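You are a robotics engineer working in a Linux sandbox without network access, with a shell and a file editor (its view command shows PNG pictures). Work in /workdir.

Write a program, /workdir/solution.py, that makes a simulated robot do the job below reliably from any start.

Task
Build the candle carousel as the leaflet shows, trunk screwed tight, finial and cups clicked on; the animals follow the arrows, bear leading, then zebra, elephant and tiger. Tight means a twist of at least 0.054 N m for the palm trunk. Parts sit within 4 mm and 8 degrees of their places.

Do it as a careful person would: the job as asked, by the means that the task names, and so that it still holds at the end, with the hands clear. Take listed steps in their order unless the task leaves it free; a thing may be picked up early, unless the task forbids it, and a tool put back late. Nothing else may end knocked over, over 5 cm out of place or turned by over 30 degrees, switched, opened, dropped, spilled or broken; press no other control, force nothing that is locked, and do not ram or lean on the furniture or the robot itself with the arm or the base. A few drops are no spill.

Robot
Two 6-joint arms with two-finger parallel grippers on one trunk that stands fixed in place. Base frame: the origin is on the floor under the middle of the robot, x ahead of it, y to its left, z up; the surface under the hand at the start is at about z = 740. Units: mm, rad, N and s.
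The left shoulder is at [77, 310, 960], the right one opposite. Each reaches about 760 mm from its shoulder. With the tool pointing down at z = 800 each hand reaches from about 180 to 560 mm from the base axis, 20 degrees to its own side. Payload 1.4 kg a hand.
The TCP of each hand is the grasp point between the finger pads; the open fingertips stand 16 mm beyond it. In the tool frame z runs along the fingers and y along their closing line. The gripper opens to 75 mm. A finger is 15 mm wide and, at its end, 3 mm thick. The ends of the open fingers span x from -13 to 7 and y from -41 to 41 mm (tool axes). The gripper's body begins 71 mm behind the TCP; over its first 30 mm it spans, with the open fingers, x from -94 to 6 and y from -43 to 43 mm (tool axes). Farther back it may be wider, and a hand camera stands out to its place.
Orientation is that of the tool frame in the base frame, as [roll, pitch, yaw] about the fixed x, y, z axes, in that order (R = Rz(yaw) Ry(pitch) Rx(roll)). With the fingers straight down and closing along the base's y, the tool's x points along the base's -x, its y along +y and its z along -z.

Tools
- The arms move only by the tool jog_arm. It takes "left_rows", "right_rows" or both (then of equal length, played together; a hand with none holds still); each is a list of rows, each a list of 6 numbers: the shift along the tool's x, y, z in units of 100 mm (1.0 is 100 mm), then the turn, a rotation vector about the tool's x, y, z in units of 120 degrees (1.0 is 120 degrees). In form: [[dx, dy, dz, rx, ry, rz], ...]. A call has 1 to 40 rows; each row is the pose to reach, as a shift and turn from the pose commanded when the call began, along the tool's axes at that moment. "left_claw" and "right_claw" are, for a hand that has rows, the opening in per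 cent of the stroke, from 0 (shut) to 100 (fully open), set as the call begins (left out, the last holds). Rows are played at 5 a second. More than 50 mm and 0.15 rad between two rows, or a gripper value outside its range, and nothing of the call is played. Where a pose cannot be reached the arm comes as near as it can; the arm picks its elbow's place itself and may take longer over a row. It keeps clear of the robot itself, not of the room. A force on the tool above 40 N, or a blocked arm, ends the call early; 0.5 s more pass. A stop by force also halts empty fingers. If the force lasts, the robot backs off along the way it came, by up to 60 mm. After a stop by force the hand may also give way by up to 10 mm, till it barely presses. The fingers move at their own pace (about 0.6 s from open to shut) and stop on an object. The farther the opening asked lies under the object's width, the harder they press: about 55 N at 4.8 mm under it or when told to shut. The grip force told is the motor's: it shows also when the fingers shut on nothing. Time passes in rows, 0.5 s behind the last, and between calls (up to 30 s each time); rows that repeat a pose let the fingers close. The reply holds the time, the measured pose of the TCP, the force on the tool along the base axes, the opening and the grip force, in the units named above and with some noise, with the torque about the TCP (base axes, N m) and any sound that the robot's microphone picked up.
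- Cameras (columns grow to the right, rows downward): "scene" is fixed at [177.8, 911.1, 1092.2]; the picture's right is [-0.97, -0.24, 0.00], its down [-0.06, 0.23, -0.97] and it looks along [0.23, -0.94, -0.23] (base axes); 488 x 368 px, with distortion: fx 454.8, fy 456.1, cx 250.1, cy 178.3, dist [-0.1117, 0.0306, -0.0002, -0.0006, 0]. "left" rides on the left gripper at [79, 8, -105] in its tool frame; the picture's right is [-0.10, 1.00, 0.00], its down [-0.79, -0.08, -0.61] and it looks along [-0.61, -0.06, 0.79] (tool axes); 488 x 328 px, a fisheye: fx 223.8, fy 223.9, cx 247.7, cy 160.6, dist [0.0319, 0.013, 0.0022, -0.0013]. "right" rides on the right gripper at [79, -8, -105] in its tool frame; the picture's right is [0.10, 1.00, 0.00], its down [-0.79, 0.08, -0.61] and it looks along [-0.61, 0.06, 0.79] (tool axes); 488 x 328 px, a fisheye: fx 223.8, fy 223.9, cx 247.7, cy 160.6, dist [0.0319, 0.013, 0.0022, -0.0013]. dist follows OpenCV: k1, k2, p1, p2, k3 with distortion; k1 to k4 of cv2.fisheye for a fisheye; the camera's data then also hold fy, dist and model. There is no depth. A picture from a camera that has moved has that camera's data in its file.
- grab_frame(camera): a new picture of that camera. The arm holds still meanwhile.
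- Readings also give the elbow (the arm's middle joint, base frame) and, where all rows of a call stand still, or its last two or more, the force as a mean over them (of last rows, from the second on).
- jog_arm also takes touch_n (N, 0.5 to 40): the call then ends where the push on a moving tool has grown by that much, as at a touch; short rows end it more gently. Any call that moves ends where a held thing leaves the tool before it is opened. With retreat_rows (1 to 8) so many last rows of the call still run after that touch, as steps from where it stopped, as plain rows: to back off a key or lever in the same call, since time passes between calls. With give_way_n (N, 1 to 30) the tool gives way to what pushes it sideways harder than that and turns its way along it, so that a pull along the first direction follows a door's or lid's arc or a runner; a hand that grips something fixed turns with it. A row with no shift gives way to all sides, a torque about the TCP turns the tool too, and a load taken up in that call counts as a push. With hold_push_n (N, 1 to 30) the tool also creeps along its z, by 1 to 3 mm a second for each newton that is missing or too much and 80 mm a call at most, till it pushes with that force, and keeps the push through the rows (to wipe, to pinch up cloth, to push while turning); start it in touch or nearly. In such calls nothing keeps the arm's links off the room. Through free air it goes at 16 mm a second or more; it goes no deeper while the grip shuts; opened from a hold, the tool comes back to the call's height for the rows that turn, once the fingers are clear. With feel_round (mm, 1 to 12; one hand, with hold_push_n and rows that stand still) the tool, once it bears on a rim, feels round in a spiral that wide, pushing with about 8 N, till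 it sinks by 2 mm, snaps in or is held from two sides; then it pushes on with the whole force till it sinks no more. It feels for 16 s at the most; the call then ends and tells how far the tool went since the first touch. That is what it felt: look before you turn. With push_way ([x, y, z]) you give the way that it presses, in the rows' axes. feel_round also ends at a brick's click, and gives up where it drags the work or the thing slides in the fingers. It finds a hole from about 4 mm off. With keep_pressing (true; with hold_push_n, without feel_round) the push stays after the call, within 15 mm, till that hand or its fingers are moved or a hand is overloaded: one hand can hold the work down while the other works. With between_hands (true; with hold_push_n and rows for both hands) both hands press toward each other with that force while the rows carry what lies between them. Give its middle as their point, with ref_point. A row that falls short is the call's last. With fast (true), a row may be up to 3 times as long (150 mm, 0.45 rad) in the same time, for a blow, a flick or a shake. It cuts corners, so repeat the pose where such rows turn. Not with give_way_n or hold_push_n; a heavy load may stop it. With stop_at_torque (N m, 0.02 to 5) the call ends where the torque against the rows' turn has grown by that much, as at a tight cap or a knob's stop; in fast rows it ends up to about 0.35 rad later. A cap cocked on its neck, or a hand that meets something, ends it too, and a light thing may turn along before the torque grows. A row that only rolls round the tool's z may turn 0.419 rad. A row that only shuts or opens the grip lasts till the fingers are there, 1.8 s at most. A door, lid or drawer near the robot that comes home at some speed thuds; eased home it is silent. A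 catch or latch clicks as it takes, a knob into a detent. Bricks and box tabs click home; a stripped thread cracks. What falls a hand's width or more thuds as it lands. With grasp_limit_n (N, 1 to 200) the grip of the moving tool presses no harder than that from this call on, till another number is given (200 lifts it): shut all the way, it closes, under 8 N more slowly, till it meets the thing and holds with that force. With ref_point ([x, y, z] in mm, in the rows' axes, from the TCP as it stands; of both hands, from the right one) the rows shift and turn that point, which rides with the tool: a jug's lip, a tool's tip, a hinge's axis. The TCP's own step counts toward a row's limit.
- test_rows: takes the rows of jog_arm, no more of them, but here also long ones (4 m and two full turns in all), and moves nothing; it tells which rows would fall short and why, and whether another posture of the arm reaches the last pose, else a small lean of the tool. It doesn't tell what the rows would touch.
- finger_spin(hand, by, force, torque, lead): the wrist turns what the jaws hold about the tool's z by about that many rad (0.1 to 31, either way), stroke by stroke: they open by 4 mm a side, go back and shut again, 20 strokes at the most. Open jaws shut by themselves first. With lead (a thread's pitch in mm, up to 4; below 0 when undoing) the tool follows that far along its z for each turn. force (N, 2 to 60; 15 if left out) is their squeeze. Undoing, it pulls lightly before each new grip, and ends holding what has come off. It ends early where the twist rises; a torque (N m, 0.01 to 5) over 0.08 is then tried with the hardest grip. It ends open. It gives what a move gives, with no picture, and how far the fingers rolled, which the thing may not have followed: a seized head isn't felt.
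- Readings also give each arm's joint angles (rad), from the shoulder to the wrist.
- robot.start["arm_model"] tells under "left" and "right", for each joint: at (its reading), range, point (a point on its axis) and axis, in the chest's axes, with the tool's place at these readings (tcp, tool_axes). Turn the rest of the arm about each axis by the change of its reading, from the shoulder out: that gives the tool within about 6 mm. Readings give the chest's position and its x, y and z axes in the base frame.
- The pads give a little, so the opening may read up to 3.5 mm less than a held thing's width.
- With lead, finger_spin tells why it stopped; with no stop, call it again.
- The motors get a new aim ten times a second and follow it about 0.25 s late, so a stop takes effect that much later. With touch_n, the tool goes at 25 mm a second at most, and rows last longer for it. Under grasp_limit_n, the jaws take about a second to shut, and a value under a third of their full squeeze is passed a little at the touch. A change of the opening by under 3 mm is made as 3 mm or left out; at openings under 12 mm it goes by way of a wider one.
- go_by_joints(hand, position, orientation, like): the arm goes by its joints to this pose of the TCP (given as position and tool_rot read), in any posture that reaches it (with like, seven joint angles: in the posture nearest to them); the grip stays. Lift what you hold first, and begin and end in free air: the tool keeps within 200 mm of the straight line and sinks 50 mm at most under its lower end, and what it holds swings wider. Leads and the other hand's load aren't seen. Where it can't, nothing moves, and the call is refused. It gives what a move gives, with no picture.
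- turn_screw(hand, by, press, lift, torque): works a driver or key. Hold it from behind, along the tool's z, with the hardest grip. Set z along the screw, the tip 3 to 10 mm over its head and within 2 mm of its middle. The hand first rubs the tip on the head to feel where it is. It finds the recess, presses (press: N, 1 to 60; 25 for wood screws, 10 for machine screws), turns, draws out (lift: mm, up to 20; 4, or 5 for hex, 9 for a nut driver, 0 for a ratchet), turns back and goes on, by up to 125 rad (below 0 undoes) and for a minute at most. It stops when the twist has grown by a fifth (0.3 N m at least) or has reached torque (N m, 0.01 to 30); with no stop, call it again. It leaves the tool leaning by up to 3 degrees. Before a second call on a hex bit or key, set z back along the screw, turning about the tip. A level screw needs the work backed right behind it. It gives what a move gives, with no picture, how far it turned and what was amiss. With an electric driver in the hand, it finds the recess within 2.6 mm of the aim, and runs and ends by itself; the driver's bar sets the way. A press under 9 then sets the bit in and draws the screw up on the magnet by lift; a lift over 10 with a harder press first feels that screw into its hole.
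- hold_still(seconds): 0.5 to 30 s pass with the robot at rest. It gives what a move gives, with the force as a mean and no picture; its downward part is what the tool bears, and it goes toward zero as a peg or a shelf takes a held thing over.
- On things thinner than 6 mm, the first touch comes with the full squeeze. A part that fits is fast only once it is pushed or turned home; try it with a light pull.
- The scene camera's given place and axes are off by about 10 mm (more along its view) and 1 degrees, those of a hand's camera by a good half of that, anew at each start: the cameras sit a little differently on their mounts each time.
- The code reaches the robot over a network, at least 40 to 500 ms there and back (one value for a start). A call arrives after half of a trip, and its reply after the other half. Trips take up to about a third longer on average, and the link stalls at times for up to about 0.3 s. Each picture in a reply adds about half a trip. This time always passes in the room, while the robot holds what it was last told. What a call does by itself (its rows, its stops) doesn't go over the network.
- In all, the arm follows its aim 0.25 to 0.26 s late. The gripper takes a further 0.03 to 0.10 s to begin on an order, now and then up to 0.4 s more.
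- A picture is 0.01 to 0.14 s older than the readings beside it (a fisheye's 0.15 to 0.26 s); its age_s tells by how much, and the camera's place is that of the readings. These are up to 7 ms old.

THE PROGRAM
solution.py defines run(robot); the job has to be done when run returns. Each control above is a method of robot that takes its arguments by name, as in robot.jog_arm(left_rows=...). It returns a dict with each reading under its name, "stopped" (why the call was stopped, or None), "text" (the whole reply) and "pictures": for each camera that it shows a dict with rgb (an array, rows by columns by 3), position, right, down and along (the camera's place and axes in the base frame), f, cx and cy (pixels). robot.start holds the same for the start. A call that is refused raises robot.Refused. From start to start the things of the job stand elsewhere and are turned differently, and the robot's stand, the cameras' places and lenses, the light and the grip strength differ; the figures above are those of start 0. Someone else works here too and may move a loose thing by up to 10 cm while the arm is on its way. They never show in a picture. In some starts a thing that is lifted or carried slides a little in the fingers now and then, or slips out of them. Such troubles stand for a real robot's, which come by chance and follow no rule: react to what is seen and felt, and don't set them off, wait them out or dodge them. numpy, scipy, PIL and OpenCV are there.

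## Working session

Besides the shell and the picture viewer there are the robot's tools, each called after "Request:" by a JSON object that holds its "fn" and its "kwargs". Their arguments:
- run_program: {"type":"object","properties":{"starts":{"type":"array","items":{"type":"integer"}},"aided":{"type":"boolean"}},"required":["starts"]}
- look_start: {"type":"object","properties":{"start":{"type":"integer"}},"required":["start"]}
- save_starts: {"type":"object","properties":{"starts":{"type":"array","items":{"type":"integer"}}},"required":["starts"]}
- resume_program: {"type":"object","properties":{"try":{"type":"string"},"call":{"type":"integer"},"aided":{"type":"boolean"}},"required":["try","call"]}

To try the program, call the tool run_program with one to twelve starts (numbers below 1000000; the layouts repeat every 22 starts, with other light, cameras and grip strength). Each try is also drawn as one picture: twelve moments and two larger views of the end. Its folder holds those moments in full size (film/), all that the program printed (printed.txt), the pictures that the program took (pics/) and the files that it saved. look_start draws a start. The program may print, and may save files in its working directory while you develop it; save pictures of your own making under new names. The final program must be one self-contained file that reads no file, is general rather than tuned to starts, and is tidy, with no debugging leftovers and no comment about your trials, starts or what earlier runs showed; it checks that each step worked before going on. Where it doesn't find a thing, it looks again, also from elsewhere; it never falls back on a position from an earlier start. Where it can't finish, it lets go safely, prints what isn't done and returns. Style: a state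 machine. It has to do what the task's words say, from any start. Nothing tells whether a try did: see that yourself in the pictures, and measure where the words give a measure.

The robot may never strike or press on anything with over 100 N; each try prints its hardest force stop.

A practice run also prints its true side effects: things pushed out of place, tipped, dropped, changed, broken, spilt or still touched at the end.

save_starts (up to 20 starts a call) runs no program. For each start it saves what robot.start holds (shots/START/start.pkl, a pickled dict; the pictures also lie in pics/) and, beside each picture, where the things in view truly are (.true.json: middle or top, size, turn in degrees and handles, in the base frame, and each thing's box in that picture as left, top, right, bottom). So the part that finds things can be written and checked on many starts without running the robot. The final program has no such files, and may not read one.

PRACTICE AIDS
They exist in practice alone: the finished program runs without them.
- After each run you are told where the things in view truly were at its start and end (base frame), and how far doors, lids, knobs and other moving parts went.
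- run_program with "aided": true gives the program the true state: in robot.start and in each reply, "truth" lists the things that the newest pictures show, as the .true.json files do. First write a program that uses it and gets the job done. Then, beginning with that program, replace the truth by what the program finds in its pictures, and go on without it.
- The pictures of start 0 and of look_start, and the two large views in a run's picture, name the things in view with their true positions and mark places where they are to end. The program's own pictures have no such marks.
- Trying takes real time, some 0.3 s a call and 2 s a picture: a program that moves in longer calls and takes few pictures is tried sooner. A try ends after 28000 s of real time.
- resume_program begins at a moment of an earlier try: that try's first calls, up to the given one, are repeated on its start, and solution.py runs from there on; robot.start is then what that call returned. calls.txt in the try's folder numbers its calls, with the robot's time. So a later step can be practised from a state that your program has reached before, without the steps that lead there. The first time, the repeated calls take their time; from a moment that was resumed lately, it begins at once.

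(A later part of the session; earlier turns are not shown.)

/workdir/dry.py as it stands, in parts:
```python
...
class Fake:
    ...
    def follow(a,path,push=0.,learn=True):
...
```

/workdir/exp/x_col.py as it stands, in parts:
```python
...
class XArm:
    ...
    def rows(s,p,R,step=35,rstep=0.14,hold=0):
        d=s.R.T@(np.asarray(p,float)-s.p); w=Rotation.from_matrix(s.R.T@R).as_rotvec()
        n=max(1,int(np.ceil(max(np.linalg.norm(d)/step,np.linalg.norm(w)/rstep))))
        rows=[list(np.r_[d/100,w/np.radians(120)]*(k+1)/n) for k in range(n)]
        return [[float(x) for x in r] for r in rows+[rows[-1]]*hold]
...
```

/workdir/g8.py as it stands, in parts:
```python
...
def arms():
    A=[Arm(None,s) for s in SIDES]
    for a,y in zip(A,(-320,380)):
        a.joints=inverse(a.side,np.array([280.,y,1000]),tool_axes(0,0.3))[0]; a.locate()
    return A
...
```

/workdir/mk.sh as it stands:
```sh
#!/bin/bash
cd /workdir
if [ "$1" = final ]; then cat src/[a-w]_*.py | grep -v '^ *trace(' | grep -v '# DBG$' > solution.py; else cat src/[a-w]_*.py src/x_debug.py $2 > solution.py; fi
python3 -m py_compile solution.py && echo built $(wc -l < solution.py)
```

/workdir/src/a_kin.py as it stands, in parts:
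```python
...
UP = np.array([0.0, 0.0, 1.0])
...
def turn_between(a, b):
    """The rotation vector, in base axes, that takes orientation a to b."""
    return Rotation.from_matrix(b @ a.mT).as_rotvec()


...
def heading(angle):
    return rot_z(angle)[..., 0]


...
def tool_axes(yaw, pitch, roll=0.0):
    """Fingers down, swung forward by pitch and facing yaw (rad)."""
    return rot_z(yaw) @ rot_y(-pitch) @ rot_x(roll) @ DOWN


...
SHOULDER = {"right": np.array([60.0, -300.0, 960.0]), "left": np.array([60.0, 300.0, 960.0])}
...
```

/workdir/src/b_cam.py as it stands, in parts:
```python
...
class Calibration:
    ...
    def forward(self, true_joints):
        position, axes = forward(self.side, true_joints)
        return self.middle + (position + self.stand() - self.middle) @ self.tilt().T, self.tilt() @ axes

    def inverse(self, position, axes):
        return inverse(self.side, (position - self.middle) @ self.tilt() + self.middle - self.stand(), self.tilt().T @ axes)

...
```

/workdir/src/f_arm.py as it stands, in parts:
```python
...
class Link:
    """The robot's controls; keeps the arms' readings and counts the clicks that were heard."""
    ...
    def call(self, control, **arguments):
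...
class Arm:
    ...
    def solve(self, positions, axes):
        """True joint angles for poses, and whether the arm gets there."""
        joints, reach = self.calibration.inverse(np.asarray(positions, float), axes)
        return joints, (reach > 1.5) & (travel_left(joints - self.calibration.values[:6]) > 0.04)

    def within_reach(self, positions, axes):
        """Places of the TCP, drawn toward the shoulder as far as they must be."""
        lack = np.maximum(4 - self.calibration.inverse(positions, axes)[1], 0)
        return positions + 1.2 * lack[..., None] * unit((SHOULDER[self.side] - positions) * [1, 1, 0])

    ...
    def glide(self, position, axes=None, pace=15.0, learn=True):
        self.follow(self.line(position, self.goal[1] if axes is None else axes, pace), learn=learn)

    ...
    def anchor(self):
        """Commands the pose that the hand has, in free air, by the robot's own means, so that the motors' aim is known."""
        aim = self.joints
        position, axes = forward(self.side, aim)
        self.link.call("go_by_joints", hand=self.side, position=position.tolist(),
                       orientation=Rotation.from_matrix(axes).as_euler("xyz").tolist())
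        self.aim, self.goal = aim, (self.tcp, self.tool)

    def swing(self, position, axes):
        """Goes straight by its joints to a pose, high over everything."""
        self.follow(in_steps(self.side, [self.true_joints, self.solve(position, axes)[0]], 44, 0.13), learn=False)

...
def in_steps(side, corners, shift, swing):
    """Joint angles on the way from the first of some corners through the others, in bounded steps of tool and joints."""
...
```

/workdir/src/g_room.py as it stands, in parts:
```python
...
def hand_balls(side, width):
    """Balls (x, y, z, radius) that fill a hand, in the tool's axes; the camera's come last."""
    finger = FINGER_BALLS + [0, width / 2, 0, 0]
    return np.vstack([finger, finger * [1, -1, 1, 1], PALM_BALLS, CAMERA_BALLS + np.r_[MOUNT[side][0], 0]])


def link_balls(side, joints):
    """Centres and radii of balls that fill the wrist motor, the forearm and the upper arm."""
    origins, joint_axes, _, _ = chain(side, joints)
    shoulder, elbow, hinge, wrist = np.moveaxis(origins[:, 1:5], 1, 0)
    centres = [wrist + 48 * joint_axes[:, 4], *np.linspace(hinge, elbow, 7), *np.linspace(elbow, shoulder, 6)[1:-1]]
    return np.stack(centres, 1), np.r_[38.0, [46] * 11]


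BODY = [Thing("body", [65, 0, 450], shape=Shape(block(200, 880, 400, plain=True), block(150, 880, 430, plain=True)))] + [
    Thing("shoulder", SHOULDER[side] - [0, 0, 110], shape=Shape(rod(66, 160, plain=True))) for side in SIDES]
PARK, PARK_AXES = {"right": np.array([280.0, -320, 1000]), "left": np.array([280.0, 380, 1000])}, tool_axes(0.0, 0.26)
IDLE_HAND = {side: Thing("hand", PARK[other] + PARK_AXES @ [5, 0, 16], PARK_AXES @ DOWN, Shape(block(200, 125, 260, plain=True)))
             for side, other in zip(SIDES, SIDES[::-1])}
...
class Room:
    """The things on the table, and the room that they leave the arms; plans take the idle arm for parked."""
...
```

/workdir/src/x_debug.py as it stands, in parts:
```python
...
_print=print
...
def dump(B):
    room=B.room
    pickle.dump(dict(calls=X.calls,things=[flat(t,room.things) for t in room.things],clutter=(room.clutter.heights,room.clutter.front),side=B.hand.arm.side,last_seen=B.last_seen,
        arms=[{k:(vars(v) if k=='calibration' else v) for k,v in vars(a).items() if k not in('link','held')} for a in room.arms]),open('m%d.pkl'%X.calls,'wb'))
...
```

```bash
cd /workdir && cat > exp/e50.py <<'E'

def run(robot):
    link=Link(robot); arms=link.arms; rng=np.random.default_rng(int(abs(robot.start['left_position'][0]*1000+robot.start['right_position'][1]*77))); 
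    for a in arms: a.anchor(); a.swing(PARK[a.side],PARK_AXES); a.anchor()
    for a in arms:
        m=1 if a.side=='left' else -1
        for reach,lean in ((30,20),(12,20),(8,25),(5,25),(3,25),(2,20),(5,15),(3,15)):
            T=tool_axes(-m*0.5,np.radians(lean),0.2); ds=np.arange(400,700,0.25); P=np.c_[SHOULDER[a.side][:2]+ds[:,None]*heading(-m*0.2)[:2],ds*0+900]
            r=a.calibration.inverse(P,T[None])[1]; p=P[np.argmin(abs(r-reach))]
            a.swing(p+[-45,m*45,25],T); t0=link.call('hold_still',seconds=0.5)['t']
            try:
                a.follow(in_steps(a.side,[a.true_joints,a.solve(p,T)[0]],20,0.1)); o=[(a.tcp-p).round(1)]; ts=[]
                for k in range(4): ts.append(link.call('hold_still',seconds=0.5)['t']-t0); o.append((a.tcp-p).round(1))
                _print(a.side,reach,'t%.1f'%ts[0],*o,'aim-q',((a.aim-a.joints)*1000).round(0))
                o=[]
                for k in range(3): a.glide(p,T); o.append((a.tcp-p).round(1))
                a.glide(p-20*UP+a.within_reach(p-20*UP,T)*0,T,pace=9) if a.solve(p-20*UP,T)[1] else None
                _print('      settle',*o,'down',(a.tcp-a.goal[0]).round(1))
            except Trouble as e: _print(a.side,reach,e)
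        a.swing(PARK[a.side],PARK_AXES); a.anchor()
    room=Room(arms); out=[]
    class No:
        def distance(s,p,l): return l
    room.clutter=No()
    while len(out)<1300:
        a=arms[rng.integers(2)]; m=1 if a.side=='left' else -1; n=400
        P=np.c_[rng.uniform(130,420,n),m*rng.uniform(-350,480,n),rng.uniform(750,1020,n)-rng.integers(2,size=n)*0]
        P[::2,2]=rng.uniform(750,850,n//2)
        T=tool_axes(rng.uniform(-np.pi,np.pi,n),rng.uniform(-0.9,1.5,n),rng.normal(size=n)*0.2)
        Q,ok=a.solve(P,T); Q=Q[ok]
        tcp,tool=forward(a.side,Q); balls=hand_balls(a.side,40); L,lr=link_balls(a.side,Q); C=np.concatenate([tcp[:,None]+balls[:,:3]@tool.mT,L],1); rad=np.r_[balls[:,3],lr]
        d=np.min([t.distance(C[:,:-4].reshape(-1,3),120) for t in (*BODY[:2+(a.side=='right')][::1 if a.side=='left' else 2],IDLE_HAND[a.side])],0).reshape(len(Q),-1)-rad[:-4]
        low=(C[...,2]-rad).min(1)
        g=d.min(1); Q=Q[(g>-25)&(g<np.where(rng.random(len(g))<0.8,45,200))&(low>735)][:30]
        for q in Q:
            o,A=forward(a.side,a.aim); p,R=forward(a.side,q[None]); rows=np.c_[(p-o)@A/100,turn_between(np.eye(3),A.T@R)/np.radians(120)]
            try: t=robot.test_rows(**{a.side+'_rows':rows.tolist()})['text']
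            except robot.Refused as e: t='refused '+str(e)
            out.append((a.side,q,t))
    pickle.dump((out,[a.joints for a in arms]),open('body.pkl','wb'))
    _print(*[t for _,_,t in out[:12]],sep='\n')
E
./mk.sh dbg exp/e50.py
```

```text
built 2713
```

Request:
{"fn": "run_program", "kwargs": {"starts": [44,45,46,47]}}

```text
start 44: the program ran to its end; ended at 482 s after 1506 calls; force stops 0; side effects: none; picture: runs/054_start44/film.png
truly, at the start (base frame, mm): carousel base middle [485.0, -131.0, 770.0], turned -91.0 degrees; brass collar middle [389.0, 12.0, 748.0], turned -13.0 degrees; carousel turntable middle [595.0, -342.0, 761.0], turned 123.0 degrees; wooden tiger middle [291.0, 55.0, 758.0], turned 34.0 degrees; wooden elephant middle [369.0, 184.0, 760.0], turned 131.0 degrees; wooden zebra middle [276.0, 190.0, 763.0], turned 2.0 degrees; wooden bear middle [316.0, -58.0, 758.0], turned -130.0 degrees; palm crown middle [322.0, -300.0, 751.0], turned 98.0 degrees; carousel fan middle [428.0, -360.0, 754.0], turned 100.0 degrees; thin red candle middle [389.0, 123.0, 779.0], turned 88.0 degrees; thin red candle middle [439.0, 121.0, 779.0], turned 88.0 degrees; thin red candle middle [489.0, 120.0, 779.0], turned 88.0 degrees; thin red candle middle [539.0, 118.0, 779.0], turned 88.0 degrees; palm trunk middle [592.0, 66.0, 813.0], turned 88.0 degrees; brass finial middle [612.0, -92.0, 750.0], turned 63.0 degrees; candle cup middle [636.0, -19.0, 755.0], turned 72.0 degrees
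truly, at the end (base frame, mm): carousel base middle [485.0, -131.0, 770.0], turned -91.0 degrees; brass collar middle [389.0, 12.0, 748.0], turned -13.0 degrees; carousel turntable middle [595.0, -342.0, 761.0], turned 123.0 degrees; wooden tiger middle [291.0, 55.0, 758.0], turned 34.0 degrees; wooden elephant middle [369.0, 184.0, 760.0], turned 131.0 degrees; wooden zebra middle [276.0, 190.0, 763.0], turned 2.0 degrees; wooden bear middle [316.0, -58.0, 758.0], turned -130.0 degrees; palm crown middle [322.0, -300.0, 751.0], turned 98.0 degrees; carousel fan middle [428.0, -360.0, 754.0], turned 100.0 degrees; thin red candle middle [389.0, 123.0, 779.0], turned 88.0 degrees; thin red candle middle [439.0, 121.0, 779.0], turned 88.0 degrees; thin red candle middle [489.0, 120.0, 779.0], turned 88.0 degrees; thin red candle middle [539.0, 118.0, 779.0], turned 88.0 degrees; palm trunk middle [592.0, 66.0, 813.0], turned 88.0 degrees; brass finial middle [612.0, -92.0, 750.0], turned 63.0 degrees; candle cup middle [636.0, -19.0, 755.0], turned 72.0 degrees
 [-0.9 -0.2  1.7] [-0.9 -0.2  1.7] [-0.9 -0.2  1.7] [-0.9 -0.2  1.7] [-0.9 -0.2  1.7] aim-q [ -2.  14. -16.  11.   3.   0.]
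      settle [ 0.1 -0.6  1.8] [ 1.7 -1.1  0.5] [-3.6  1.1 -3.9] down [-1.5  0.  -0.5]
left 12 t3.3 [-0.4 -1.1 -1.4] [-0.4 -1.1 -1.4] [-0.  -1.2 -0.8] [-0.  -1.2 -0.8] [-0.  -1.2 -0.8] aim-q [  1.  19. -33.  24.   0.  -1.]
      settle [ 0.4 -0.8  1.1] [ 0.4 -0.3  0.3] [-0.6 -0.1  0.9] down [-0.4  0.3 -0.8]
left 8 t3.4 [ 0.2  0.5 -0.4] [ 0.2  0.5 -0.4] [-0.1 -0.6 -0.4] [-0.1 -0.6 -0.4] [ 0.1 -0.7 -0.1] aim-q [  0.  16. -24.  16.   3.   4.]
      settle [ 0.2 -0.3 -0.5] [1.3 0.6 2.2] [ 0.1  0.8 -1.3] down [-0.8  0.4  0.3]
left 5 t3.7 [-0.1 -1.   0. ] [-0.3 -1.  -0.4] [-0.3 -1.  -0.4] [-0.3 -1.  -0.4] [-0.3 -1.  -0.4] aim-q [-1.  7. -6.  4.  3. -2.]
      settle [-0.6  0.5 -1.8] [-0.6  0.1 -1. ] [-0.6  0.1 -1. ] down [ 0.3 -0.1 -1.4]
left 3 t3.9 [-0.4  1.1  2.1] [-0.6  1.1  1.2] [-0.6  1.1  1.2] [-0.6  1.1  1.2] [-0.8 -0.   1.2] aim-q [ -0.  22. -33.  16.  -0.   3.]
      settle [ 5.4 -0.9 -1.3] [-4.5  1.3 -1.2] [-2.7  0.8 -0.2] down [ 1.7 -0.7  1.7]
left 2 t3.8 [-0.8  0.1 -0.1] [-0.9  0.2 -0.6] [-0.9  0.2 -0.6] [-0.9  0.2 -0.6] [-0.9  0.2 -0.6] aim-q [ -2.  27. -49.  29.   4.   4.]
      settle [-1.1  0.2 -1.2] [ 2.8 -0.3  2.5] [-0.4  0.4  2.4] down [-3.   1.1 -5.1]
left 5 t3.7 [ 1.4 -0.7  0.4] [ 1.4 -0.7  0.4] [ 1.4 -0.7  0.4] [ 1.4 -0.7  0.4] [ 1.4 -0.7  0.4] aim-q [-3.  8. -5.  2.  6.  2.]
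      settle [ 0.1 -0.3 -0.8] [ 0.1 -0.3 -0.8] [ 0.1  0.  -0.8] down [-0.9  0.4 -3. ]
left 3 t3.7 [ 1.5  0.1 -0.6] [ 1.5  0.1 -0.6] [ 1.5  0.1 -0.7] [ 1.5  0.1 -0.7] [ 1.5  0.4 -0.6] aim-q [-3. -4. 16. -8.  3.  3.]
      settle [-0.1 -0.6 -2.8] [0.6 0.1 1. ] [-0.1  0.3 -1.4] down [-1.4  0.3 -1.1]
every row is in reach
every row is in reach
every row is in reach
every row is in reach
every row is in reach
every row is in reach
every row is in reach
right hand would fall short: row 1 (row 1: the arm would meet the robot's body; short by 16.0 mm and 0.017 rad; no clear posture reaches the last pose from here; it does with the tool turned by [-0.122, 0.209, -0.105] rad about the base axes)
right hand would fall short: row 1 (row 1: the arm would meet the robot's body; short by 138.0 mm and 0.681 rad; no clear posture reaches the last pose from here)
every row is in reach
every row is in reach
right hand would fall short: row 1 (row 1: the arm would meet the robot's body; short by 96.0 mm and 0.244 rad; no clear posture reaches the last pose from here)

start 45: the program ran to its end; ended at 393 s after 1506 calls; force stops 0; side effects: none; picture: runs/054_start45/film.png
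truly, at the start (base frame, mm): carousel base middle [533.0, -115.0, 770.0], turned -90.0 degrees; brass collar middle [387.0, -69.0, 748.0], turned 5.0 degrees; carousel turntable middle [649.0, -323.0, 761.0], turned 143.0 degrees; wooden tiger middle [705.0, -144.0, 758.0], turned -90.0 degrees; wooden elephant middle [391.0, -5.0, 760.0], turned 88.0 degrees; wooden zebra middle [366.0, -197.0, 763.0], turned 148.0 degrees; wooden bear middle [372.0, -135.0, 758.0], turned 81.0 degrees; palm crown middle [356.0, -275.0, 751.0], turned 81.0 degrees; carousel fan middle [483.0, -344.0, 754.0], turned 92.0 degrees; thin red candle middle [443.0, 110.0, 779.0], turned 90.0 degrees; thin red candle middle [493.0, 110.0, 779.0], turned 90.0 degrees; thin red candle middle [543.0, 110.0, 779.0], turned 90.0 degrees; thin red candle middle [593.0, 110.0, 779.0], turned 90.0 degrees; palm trunk middle [648.0, 60.0, 813.0], turned 90.0 degrees; brass finial middle [443.0, 177.0, 750.0], turned 121.0 degrees; candle cup middle [744.0, 87.0, 755.0], turned 102.0 degrees
truly, at the end (base frame, mm): carousel base middle [533.0, -115.0, 770.0], turned -90.0 degrees; brass collar middle [387.0, -69.0, 748.0], turned 5.0 degrees; carousel turntable middle [649.0, -323.0, 761.0], turned 143.0 degrees; wooden tiger middle [705.0, -144.0, 758.0], turned -90.0 degrees; wooden elephant middle [391.0, -5.0, 760.0], turned 88.0 degrees; wooden zebra middle [366.0, -197.0, 763.0], turned 148.0 degrees; wooden bear middle [372.0, -135.0, 758.0], turned 81.0 degrees; palm crown middle [356.0, -275.0, 751.0], turned 81.0 degrees; carousel fan middle [483.0, -344.0, 754.0], turned 92.0 degrees; thin red candle middle [443.0, 110.0, 779.0], turned 90.0 degrees; thin red candle middle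 [493.0, 110.0, 779.0], turned 90.0 degrees; thin red candle middle [543.0, 110.0, 779.0], turned 90.0 degrees; thin red candle middle [593.0, 110.0, 779.0], turned 90.0 degrees; palm trunk middle [648.0, 60.0, 813.0], turned 90.0 degrees; brass finial middle [443.0, 177.0, 750.0], turned 121.0 degrees; candle cup middle [744.0, 87.0, 755.0], turned 102.0 degrees
.6  2.4] [ 0.7 -0.6  2.4] [ 0.7 -0.6  2.4] aim-q [-3.  4.  2. -0.  6.  3.]
      settle [ 0.7 -0.7  3.2] [-0.1 -0.4  0.2] [-0.3 -0.4  0.7] down [-0.2 -0.4  0.7]
left 8 t3.3 [ 1.2 -0.4  4.8] [ 1.2 -0.4  4.8] [ 1.2 -0.4  4.8] [ 0.9 -0.4  4.1] [ 0.9 -0.4  4.1] aim-q [ -2.  15. -10.   9.   3.   3.]
      settle [-0.5 -0.4 -1.4] [-0.1  0.9 -0.4] [0.7 0.6 6.5] down [-0.1  0.4  1.8]
left 5 t3.5 [ 2.  -1.5  6.2] [ 0.5 -1.1  3.3] [ 0.2 -1.   2.7] [ 0.2 -1.   2.7] [ 0.2 -1.   2.7] aim-q [ -1.  17. -16.  11.   3.   2.]
      settle [-2.3 -0.1 -6.6] [-1.5  0.  -6.6] [-0.6 -0.  -3. ] down [-3.2  0.7 -1.8]
left 3 t4.2 [-1.4 -1.   0.1] [ 2.9 -2.1  5.2] [ 2.9 -2.1  5.2] [ 2.6 -2.   4.5] [ 2.6 -2.   4.5] aim-q [-1.  3. 16.  3.  5. -1.]
      settle [ 2.7 -0.6  3.2] [ 1.1 -0.2 -0. ] [ 1.5 -0.3  0.1] down [-1.7  1.7 -2.4]
left 2 t4.0 [-0.1  1.1 -1.3] [ 1.2 -0.1  1.1] [ 1.2 -0.1  1.1] [ 1.  -0.1  0.8] [ 1.  -0.1  0.8] aim-q [-2.  4.  2.  2.  3.  1.]
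      settle [-1.2  0.5 -3.6] [ 1.3 -1.1  6.7] [ 0.   1.2 -2.2] down [-5.9  0.1 -4.2]
left 5 t3.5 [0.4 0.5 2.7] [1.1 0.3 3.1] [0.8 0.4 2.5] [0.8 0.4 2.5] [0.8 0.4 2.5] aim-q [-4.  8.  6. -1. 10.  5.]
      settle [0.8 0.4 2.5] [ 0.2 -0.4  2.7] [-2.5  0.9 -7.1] down [-3.2  2.2 -4.5]
left 3 t3.9 [ -5.9   0.7 -13.5] [ -3.2  -0.1 -13.3] [ -4.5   0.3 -15.4] [ -4.5   0.3 -15.4] [ -4.5   0.3 -15.4] aim-q [ -2. -50.  56. -43.   4.  -3.]
      settle [1.3 0.3 1.4] [ 3.  -1.3  1.7] [-0.1  0.9  0.4] down [-2.2  0.8  0. ]
every row is in reach
left hand would fall short: row 1 (row 1: the arm would meet the robot's body; short by 52.0 mm and 0.192 rad; no clear posture reaches the last pose from here)
every row is in reach
left hand would fall short: row 1 (row 1: the arm would meet the robot's body; short by 56.0 mm and 0.209 rad; no clear posture reaches the last pose from here; it does with the tool turned by [0.07, 0.524, 0.035] rad about the base axes)
every row is in reach
every row is in reach
left hand would fall short: row 1 (row 1: the arm would meet the robot's body; short by 276.0 mm and 0.838 rad; no clear posture reaches the last pose from here)
every row is in reach
every row is in reach
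left hand would fall short: row 1 (row 1: the arm would meet the robot's body; short by 110.0 mm and 0.384 rad; no clear posture reaches the last pose from here)
left hand would fall short: row 1 (row 1: the arm would meet the robot's body; short by 106.0 mm and 0.279 rad; no clear posture reaches the last pose from here)
every row is in reach

start 46: the program ran to its end; ended at 591 s after 1506 calls; force stops 0; side effects: none; picture: runs/054_start46/film.png
truly, at the start (base frame, mm): carousel base middle [524.0, -205.0, 770.0], turned -91.0 degrees; brass collar middle [446.0, -347.0, 748.0], turned -161.0 degrees; carousel turntable middle [586.0, -382.0, 761.0], turned 99.0 degrees; wooden tiger middle [307.0, -84.0, 758.0], turned -169.0 degrees; wooden elephant middle [371.0, 100.0, 760.0], turned -180.0 degrees; wooden zebra middle [331.0, -252.0, 763.0], turned 70.0 degrees; wooden bear middle [572.0, 93.0, 758.0], turned 107.0 degrees; palm crown middle [346.0, -344.0, 751.0], turned 108.0 degrees; carousel fan middle [406.0, -462.0, 754.0], turned 91.0 degrees; thin red candle middle [393.0, 10.0, 779.0], turned 90.0 degrees; thin red candle middle [443.0, 10.0, 779.0], turned 90.0 degrees; thin red candle middle [493.0, 10.0, 779.0], turned 90.0 degrees; thin red candle middle [543.0, 10.0, 779.0], turned 90.0 degrees; palm trunk middle [598.0, -40.0, 813.0], turned 90.0 degrees; brass finial middle [679.0, 58.0, 750.0], turned 130.0 degrees; candle cup middle [358.0, -17.0, 757.0], turned 1.0 degrees
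truly, at the end (base frame, mm): carousel base middle [524.0, -205.0, 770.0], turned -91.0 degrees; brass collar middle [446.0, -347.0, 748.0], turned -161.0 degrees; carousel turntable middle [586.0, -382.0, 761.0], turned 99.0 degrees; wooden tiger middle [307.0, -84.0, 758.0], turned -169.0 degrees; wooden elephant middle [371.0, 100.0, 760.0], turned -180.0 degrees; wooden zebra middle [331.0, -252.0, 763.0], turned 70.0 degrees; wooden bear middle [572.0, 93.0, 758.0], turned 107.0 degrees; palm crown middle [346.0, -344.0, 751.0], turned 108.0 degrees; carousel fan middle [406.0, -462.0, 754.0], turned 91.0 degrees; thin red candle middle [393.0, 10.0, 779.0], turned 90.0 degrees; thin red candle middle [443.0, 10.0, 779.0], turned 90.0 degrees; thin red candle middle [493.0, 10.0, 779.0], turned 90.0 degrees; thin red candle middle [543.0, 10.0, 779.0], turned 90.0 degrees; palm trunk middle [598.0, -40.0, 813.0], turned 90.0 degrees; brass finial middle [679.0, 58.0, 750.0], turned 130.0 degrees; candle cup middle [358.0, -17.0, 757.0], turned 1.0 degrees
.5  0.7] [ 0.2 -0.5  0.7] [ 0.2 -0.5  0.7] [ 0.2 -0.5  0.7] [ 0.1 -1.   0.7] aim-q [ -1.  12. -17.  17.   4.   5.]
      settle [0.2 0.4 0.8] [ 0.7 -0.6  1.7] [-0.2 -0.4 -0.2] down [-1.3 -0.1 -4.1]
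left 12 t3.6 [-0.1  0.1  0.7] [-0.1  0.1  0.7] [-0.2  0.1 -0.3] [-0.2  0.1 -0.3] [-0.2  0.1 -0.3] aim-q [ -1.  11. -18.  15.   1.   3.]
      settle [ 0.1 -0.5  1.5] [-1.6 -0.4 -4.5] [-1.8 -0.3 -2.8] down [-0.5 -0.3 -1.4]
left 8 t3.6 [-0.4 -0.5  0.6] [-0.4 -0.5  0.6] [-0.4 -0.5  0.6] [-0.4 -0.5  0.6] [-0.4 -0.5  0.6] aim-q [ -1.  26. -44.  29.   5.   7.]
      settle [ 0.4 -0.2  0.6] [ 0.7 -0.2  0.6] [-0.6  1.  -0.4] down [-0.8  1.3 -1.8]
left 5 t3.9 [-0.  -0.4  1.4] [-0.5 -0.3  1.3] [-0.5 -0.3  1.3] [-0.5 -0.3  1.3] [-0.6 -0.2  0.2] aim-q [ -3.  21. -30.  19.  12.   4.]
      settle [-0.   0.4  0.1] [ 0.8  1.1 -1.1] [ 1.4 -1.3  4.9] down [-1.7  0.9 -0.4]
left 3 t3.8 [-0.2  0.5 -4.7] [-1.3  1.1 -6.8] [-1.3  1.1 -6.8] [-1.3  1.1 -6.8] [-1.3  1.1 -6.8] aim-q [-3. -3. -5.  2.  2.  2.]
      settle [ 0.3 -0.9  2.6] [-0.6 -0.3 -1. ] [ 0.4 -0.2  2.8] down [-1.2  0.2 -3.1]
left 2 t4.0 [0.5 0.9 0.9] [ 0.2 -0.1  0.9] [ 0.2 -0.1  0.9] [ 0.2 -0.1  0.9] [ 0.2 -0.1  0.9] aim-q [ -3.  22. -37.  26.   6.   4.]
      settle [ 0.3 -0.1  0.1] [0.5 0.3 0.9] [-0.7 -0.2 -3.3] down [-1.   0.9 -0.9]
left 5 t3.8 [-1.3 -0.5 -0.9] [-1.3 -0.5 -0.9] [-1.3 -0.5 -0.9] [-1.3 -0.2 -0.9] [-1.3 -0.2 -0.9] aim-q [ -1.  30. -54.  36.   0.   0.]
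      settle [-3.2 -0.2 -5.2] [ 4.6 -0.3  9.2] [-0.9  0.6 -0.6] down [-2.9  0.7 -4. ]
left 3 t3.7 [-0.3 -0.9  1.1] [-0.8 -0.8  1. ] [-0.8 -0.8  1. ] [-0.8 -0.8  1. ] [-0.8 -0.8  1. ] aim-q [ -1.  34. -63.  37.   4.   3.]
      settle [-2.2  0.3 -2.5] [-2.5  0.8 -1.5] [-3.4  0.9 -7.1] down [-2.2  1.3 -3.6]
every row is in reach
every row is in reach
every row is in reach
every row is in reach
right hand would fall short: row 1 (row 1: the arm would meet the robot's body; short by 239.0 mm and 0.419 rad; another posture of the arm reaches the last pose)
right hand would fall short: row 1 (row 1: the arm would meet the robot's body; short by 19.0 mm and 0.087 rad; no clear posture reaches the last pose from here)
every row is in reach
right hand would fall short: row 1 (row 1: the arm would meet the robot's body; short by 109.0 mm and 0.367 rad; no clear posture reaches the last pose from here; it does with the tool turned by [-0.052, 0.419, 0.297] rad about the base axes)
every row is in reach
every row is in reach
every row is in reach
every row is in reach

start 47: the program ran to its end; ended at 432 s after 1505 calls; force stops 0; side effects: none; picture: runs/054_start47/film.png
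truly, at the start (base frame, mm): carousel base middle [562.0, -134.0, 770.0], turned -179.0 degrees; brass collar middle [350.0, -154.0, 748.0], turned 176.0 degrees; carousel turntable middle [627.0, -386.0, 761.0], turned -66.0 degrees; wooden tiger middle [438.0, 146.0, 758.0], turned 133.0 degrees; wooden elephant middle [342.0, 52.0, 760.0], turned -77.0 degrees; wooden zebra middle [423.0, -130.0, 763.0], turned 58.0 degrees; wooden bear middle [399.0, -275.0, 758.0], turned 110.0 degrees; palm crown middle [346.0, -383.0, 751.0], turned -70.0 degrees; carousel fan middle [478.0, -410.0, 754.0], turned 100.0 degrees; thin red candle middle [443.0, 60.0, 779.0], turned 90.0 degrees; thin red candle middle [493.0, 60.0, 779.0], turned 90.0 degrees; thin red candle middle [543.0, 60.0, 779.0], turned 90.0 degrees; thin red candle middle [593.0, 60.0, 779.0], turned 90.0 degrees; palm trunk middle [648.0, 10.0, 813.0], turned 90.0 degrees; brass finial middle [659.0, 106.0, 750.0], turned -18.0 degrees; candle cup middle [384.0, -41.0, 755.0], turned -65.0 degrees
truly, at the end (base frame, mm): carousel base middle [562.0, -134.0, 770.0], turned -179.0 degrees; brass collar middle [350.0, -154.0, 748.0], turned 176.0 degrees; carousel turntable middle [627.0, -386.0, 761.0], turned -66.0 degrees; wooden tiger middle [438.0, 146.0, 758.0], turned 133.0 degrees; wooden elephant middle [342.0, 52.0, 760.0], turned -77.0 degrees; wooden zebra middle [423.0, -130.0, 763.0], turned 58.0 degrees; wooden bear middle [399.0, -275.0, 758.0], turned 110.0 degrees; palm crown middle [346.0, -383.0, 751.0], turned -70.0 degrees; carousel fan middle [478.0, -410.0, 754.0], turned 100.0 degrees; thin red candle middle [443.0, 60.0, 779.0], turned 90.0 degrees; thin red candle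 middle [493.0, 60.0, 779.0], turned 90.0 degrees; thin red candle middle [543.0, 60.0, 779.0], turned 90.0 degrees; thin red candle middle [593.0, 60.0, 779.0], turned 90.0 degrees; palm trunk middle [648.0, 10.0, 813.0], turned 90.0 degrees; brass finial middle [659.0, 106.0, 750.0], turned -18.0 degrees; candle cup middle [384.0, -41.0, 755.0], turned -65.0 degrees
3 t3.8 [ -0.9  -0.1 -33.3] [  0.5   0.1 -30.8] [  0.5   0.1 -31.5] [  0.5   0.1 -31.5] [  0.5   0.1 -31.5] aim-q [   6.   50. -208.  173.  -13.  -10.]
      settle [  2.   -0.2 -32.3] [  1.4   0.5 -33.2] [  1.8   1.3 -30.3] down [  4.    0.4 -19.5]
left 30 t3.1 [-0.4 -0.1  0.2] [-0.4 -0.1  0.2] [-0.4 -0.1  0.2] [-0.4 -0.1  0.2] [-0.4 -0.1  0.2] aim-q [ -4.   9. -12.  10.   9.   3.]
      settle [-0.4 -0.1  0.2] [0.7 0.2 0.4] [ 0.2 -0.3 -0.6] down [-1.7  0.2 -4.1]
left 12 t3.4 [-1.   0.2  0.3] [-1.   0.2  0.3] [-1.   0.2  0.3] [-1.   0.2  0.3] [-1.   0.2  0.3] aim-q [-3.  4. -0. -2.  5. -0.]
      settle [-0.5 -0.6 -1.5] [-1.3 -0.6 -1.2] [-0.6 -0.1 -0.2] down [-1.1  1.6 -1.6]
left 8 t3.4 [-0.8  0.6  0.9] [-0.8  0.6  0.9] [-0.4  0.5  1.5] [-0.4  0.5  1.5] [-0.5  0.4  1.5] aim-q [ -5.  17. -25.  12.   7.  -1.]
      settle [ 0.1 -0.9  0.7] [0.8 0.2 0.5] [ 0.3  0.7 -1.7] down [0.8 0.1 0.8]
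left 5 t3.6 [0.8 0.9 1.1] [0.8 0.9 1.1] [0.8 0.9 1.1] [0.8 0.9 1.1] [0.8 0.9 1.1] aim-q [-5.  2.  7. -4.  6.  1.]
      settle [0.1 1.1 0.1] [0.1 1.1 0.1] [0.8 0.3 2.8] down [-0.8  0.7 -1.4]
left 3 t3.6 [-0.5 -0.7  0.4] [-0.5 -0.7  0.4] [-0.5 -0.7  0.4] [-0.5 -0.7  0.4] [-0.5 -0.7  0.4] aim-q [-5.  4.  2. -4.  5. -2.]
      settle [-0.3  2.  -5.4] [ 1.4 -0.9  3.1] [-1.   0.1 -4.2] down [-0.8  0.1 -0.1]
left 2 t3.7 [-0.5 -1.3 -0.3] [-0.8 -0.9 -0.9] [-0.8 -0.9 -0.9] [-0.6 -1.  -0.6] [-0.6 -1.  -0.6] aim-q [-4.  6. -5.  1.  6. -4.]
      settle [-2.4  0.4 -9.7] [-0.2 -0.2  3.2] [-0.   0.9 -1.2] down [-1.1 -0.3 -1. ]
left 5 t3.6 [ 1.2 -0.8  2.8] [ 1.2 -0.8  2.8] [ 1.2 -0.8  2.8] [ 1.1 -0.8  2.3] [ 1.1 -0.8  2.3] aim-q [ -2.  11. -12.   4.   5.  -1.]
      settle [-0.3  0.9 -0.6] [ 0.1  0.1 -2.5] [-0.6  0.7 -0.6] down [ 0.1 -0.7 -1. ]
left 3 t3.7 [ 0.7 -0.1  1. ] [ 0.2  0.  -0.6] [ 0.2  0.  -0.6] [ 0.2  0.  -0.6] [ 0.2  0.  -0.6] aim-q [-4. -4.  8. -9.  8.  3.]
      settle [ 0.9 -0.3  2. ] [ 0.9 -0.3  2. ] [ 0.4 -0.1  0.1] down [-0.7  0.5 -1.8]
every row is in reach
right hand would fall short: row 1 (row 1: the arm would meet the robot's body; short by 65.0 mm and 0.017 rad; another posture of the arm reaches the last pose)
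every row is in reach
every row is in reach
every row is in reach
every row is in reach
right hand would fall short: row 1 (row 1: the arm would meet the robot's body; short by 65.0 mm and 0.681 rad; no clear posture reaches the last pose from here)
every row is in reach
every row is in reach
every row is in reach
every row is in reach
every row is in reach
```

```bash
cd /workdir; wc -l src/*.py; cat mk.sh; cat opt.json; cat src/a_kin.py
```

```text
   141 src/a_kin.py
   135 src/b_cam.py
   137 src/c_cal.py
   244 src/d_parts.py
   175 src/e_fit.py
    64 src/e_paint.py
   218 src/e_see.py
   188 src/f_arm.py
   286 src/g_room.py
   307 src/h_plan.py
   122 src/j_stock.py
   279 src/k_hand.py
   307 src/m_main.py
    69 src/x_debug.py
  2672 total
#!/bin/bash
cd /workdir
if [ "$1" = final ]; then cat src/[a-w]_*.py | grep -v '^ *trace(' | grep -v '# DBG$' > solution.py; else cat src/[a-w]_*.py src/x_debug.py $2 > solution.py; fi
python3 -m py_compile solution.py && echo built $(wc -l < solution.py)
{}
"""Builds the candle carousel.

The hands' cameras survey the table, which also calibrates the arms.  A state machine then takes the
leaflet's steps in turn: it plans a hold, picks the part, sets it on its seat, fastens it and checks it.
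"""
from collections import Counter
from contextlib import suppress
from functools import cache, partial

import cv2
import numpy as np
from scipy import linalg, ndimage, optimize, sparse, spatial
from scipy.spatial.transform import Rotation

cv2.setNumThreads(1)

# ---------------------------------------------------------------- geometry

UP = np.array([0.0, 0.0, 1.0])
DOWN = np.diag([-1.0, 1.0, -1.0])
TABLE = 740.0


def rotation(axis, angle):
    """Rotations about a base axis, one for each angle."""
    i, j = (axis + 1) % 3, (axis + 2) % 3
    m = np.zeros(np.shape(angle) + (3, 3))
    m[..., axis, axis], m[..., i, i], m[..., j, j] = 1, np.cos(angle), np.cos(angle)
    m[..., j, i], m[..., i, j] = np.sin(angle), -np.sin(angle)
    return m


rot_x, rot_y, rot_z = (partial(rotation, axis) for axis in range(3))


def turn(vector):
    return Rotation.from_rotvec(vector).as_matrix()


def turn_between(a, b):
    """The rotation vector, in base axes, that takes orientation a to b."""
    return Rotation.from_matrix(b @ a.mT).as_rotvec()


def wrap(angle, period=2 * np.pi):
    return (angle + period / 2) % period - period / 2


def norm(v):
    return np.sqrt(np.einsum("...i,...i", v, v))


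def unit(v):
    return v / np.maximum(norm(v), 1e-9)[..., None]


def heading(angle):
    return rot_z(angle)[..., 0]


def bearing(v):
    return np.arctan2(v[..., 1], v[..., 0])


def skew(v):
    o = np.zeros(len(v))
    return np.stack([o, -v[:, 2], v[:, 1], v[:, 2], o, -v[:, 0], -v[:, 1], v[:, 0], o], 1).reshape(-1, 3, 3)


def tool_axes(yaw, pitch, roll=0.0):
    """Fingers down, swung forward by pitch and facing yaw (rad)."""
    return rot_z(yaw) @ rot_y(-pitch) @ rot_x(roll) @ DOWN


# -------------------------------------------------------------- kinematics

SIDES = ("right", "left")
SHOULDER = {"right": np.array([60.0, -300.0, 960.0]), "left": np.array([60.0, 300.0, 960.0])}
UPPER_ARM, FOREARM, FOREARM_BEND, WRIST_LINK = 264.0, np.hypot(245, 60), np.arctan2(245, 60), 74.0
WRIST_TO_TCP = np.array([44.0, 0.0, 166.3])
JOINT_LOW = np.array([-2.5, -1.535, -1.535, -3.106, -1.535, -2.059])
JOINT_HIGH = np.array([2.5, 2.059, 1.483, -0.035, 1.535, 2.059])


def chain(side, q):
    """Joint origins, joint axes, TCP and tool axes for six joint angles, or for rows of them."""
    q = np.moveaxis(q, -1, 0)
    swing = rot_z(q[0])
    link = swing @ rot_y(q[1] + q[2] + q[3])
    shoulder = SHOULDER[side] + 20 * swing[..., 0]
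    elbow = shoulder + UPPER_ARM * (swing @ rot_y(q[1]))[..., 2]
    hinge = elbow + FOREARM * (swing @ rot_y(q[1] + q[2] + FOREARM_BEND))[..., 2]
    wrist = hinge - WRIST_LINK * link[..., 2]
    axes = link @ rot_x(q[4]) @ rot_z(q[5]) @ DOWN
    return (np.stack([shoulder - 20 * swing[..., 0], shoulder, elbow, hinge, wrist, wrist], -2),
            np.stack([swing[..., 2], *[swing[..., 1]] * 3, link[..., 0], -axes[..., 2]], -2),
            wrist + axes @ WRIST_TO_TCP, axes)


def forward(side, q):
    return chain(side, q)[2:]


def jacobian(side, q, point=None):
    """Shift of a point that rides with the tool, and its turn, for each joint."""
    origins, joint_axes, tcp, _ = chain(side, q)
    levers = (tcp if point is None else point)[..., None, :] - origins
    return np.concatenate([np.cross(joint_axes, levers), joint_axes], -1).mT


def inverse(side, position, axes):
    """Joint angles for poses, with the reach (mm) left over."""
    wrist = position - axes @ WRIST_TO_TCP - SHOULDER[side]
    q0 = np.arctan2(wrist[..., 1], wrist[..., 0])
    c, s = np.cos(q0)[..., None], np.sin(q0)[..., None]
    m = axes @ DOWN
    ahead, across = c * m[..., 0, :] + s * m[..., 1, :], c * m[..., 1, :] - s * m[..., 0, :]
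    lean = np.arctan2(ahead[..., 2], m[..., 2, 2])
    x = np.hypot(wrist[..., 0], wrist[..., 1]) - 20 + WRIST_LINK * np.sin(lean)
    z = wrist[..., 2] + WRIST_LINK * np.cos(lean)
    span = np.hypot(x, z)
    bend = np.arccos(np.clip((span ** 2 - UPPER_ARM ** 2 - FOREARM ** 2) / (2 * UPPER_ARM * FOREARM), -1, 1))
    q1 = np.arctan2(x, z) - np.arctan2(FOREARM * np.sin(bend), UPPER_ARM + FOREARM * np.cos(bend))
    q2 = bend - FOREARM_BEND
    q = np.stack([q0, q1, q2, lean - q1 - q2, np.arcsin(np.clip(-across[..., 2], -1, 1)),
                  np.arctan2(across[..., 0], across[..., 1])], -1)
    return q, UPPER_ARM + FOREARM - span


def travel_left(q):
    """How far (rad) the joint that is nearest to a stop still has to go."""
    return np.minimum(q - JOINT_LOW, JOINT_HIGH - q).min(-1)


def holding_torques(side, q):
    """Rough torques (N m) with which the joints bear the arm's weight."""
    origins, joint_axes, _, axes = chain(side, q)
    masses = ((1.5, origins[..., 1:3, :].mean(-2), 2), (1.0, origins[..., 2:4, :].mean(-2), 3),
              (0.8, origins[..., 4, :], 4), (0.7, origins[..., 4, :] + 70 * axes[..., 2], 6))
    return sum(9.81e-3 * mass * np.cross(joint_axes, centre[..., None, :] - origins)[..., 2] * (np.arange(6) < joints)
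               for mass, centre, joints in masses)
```

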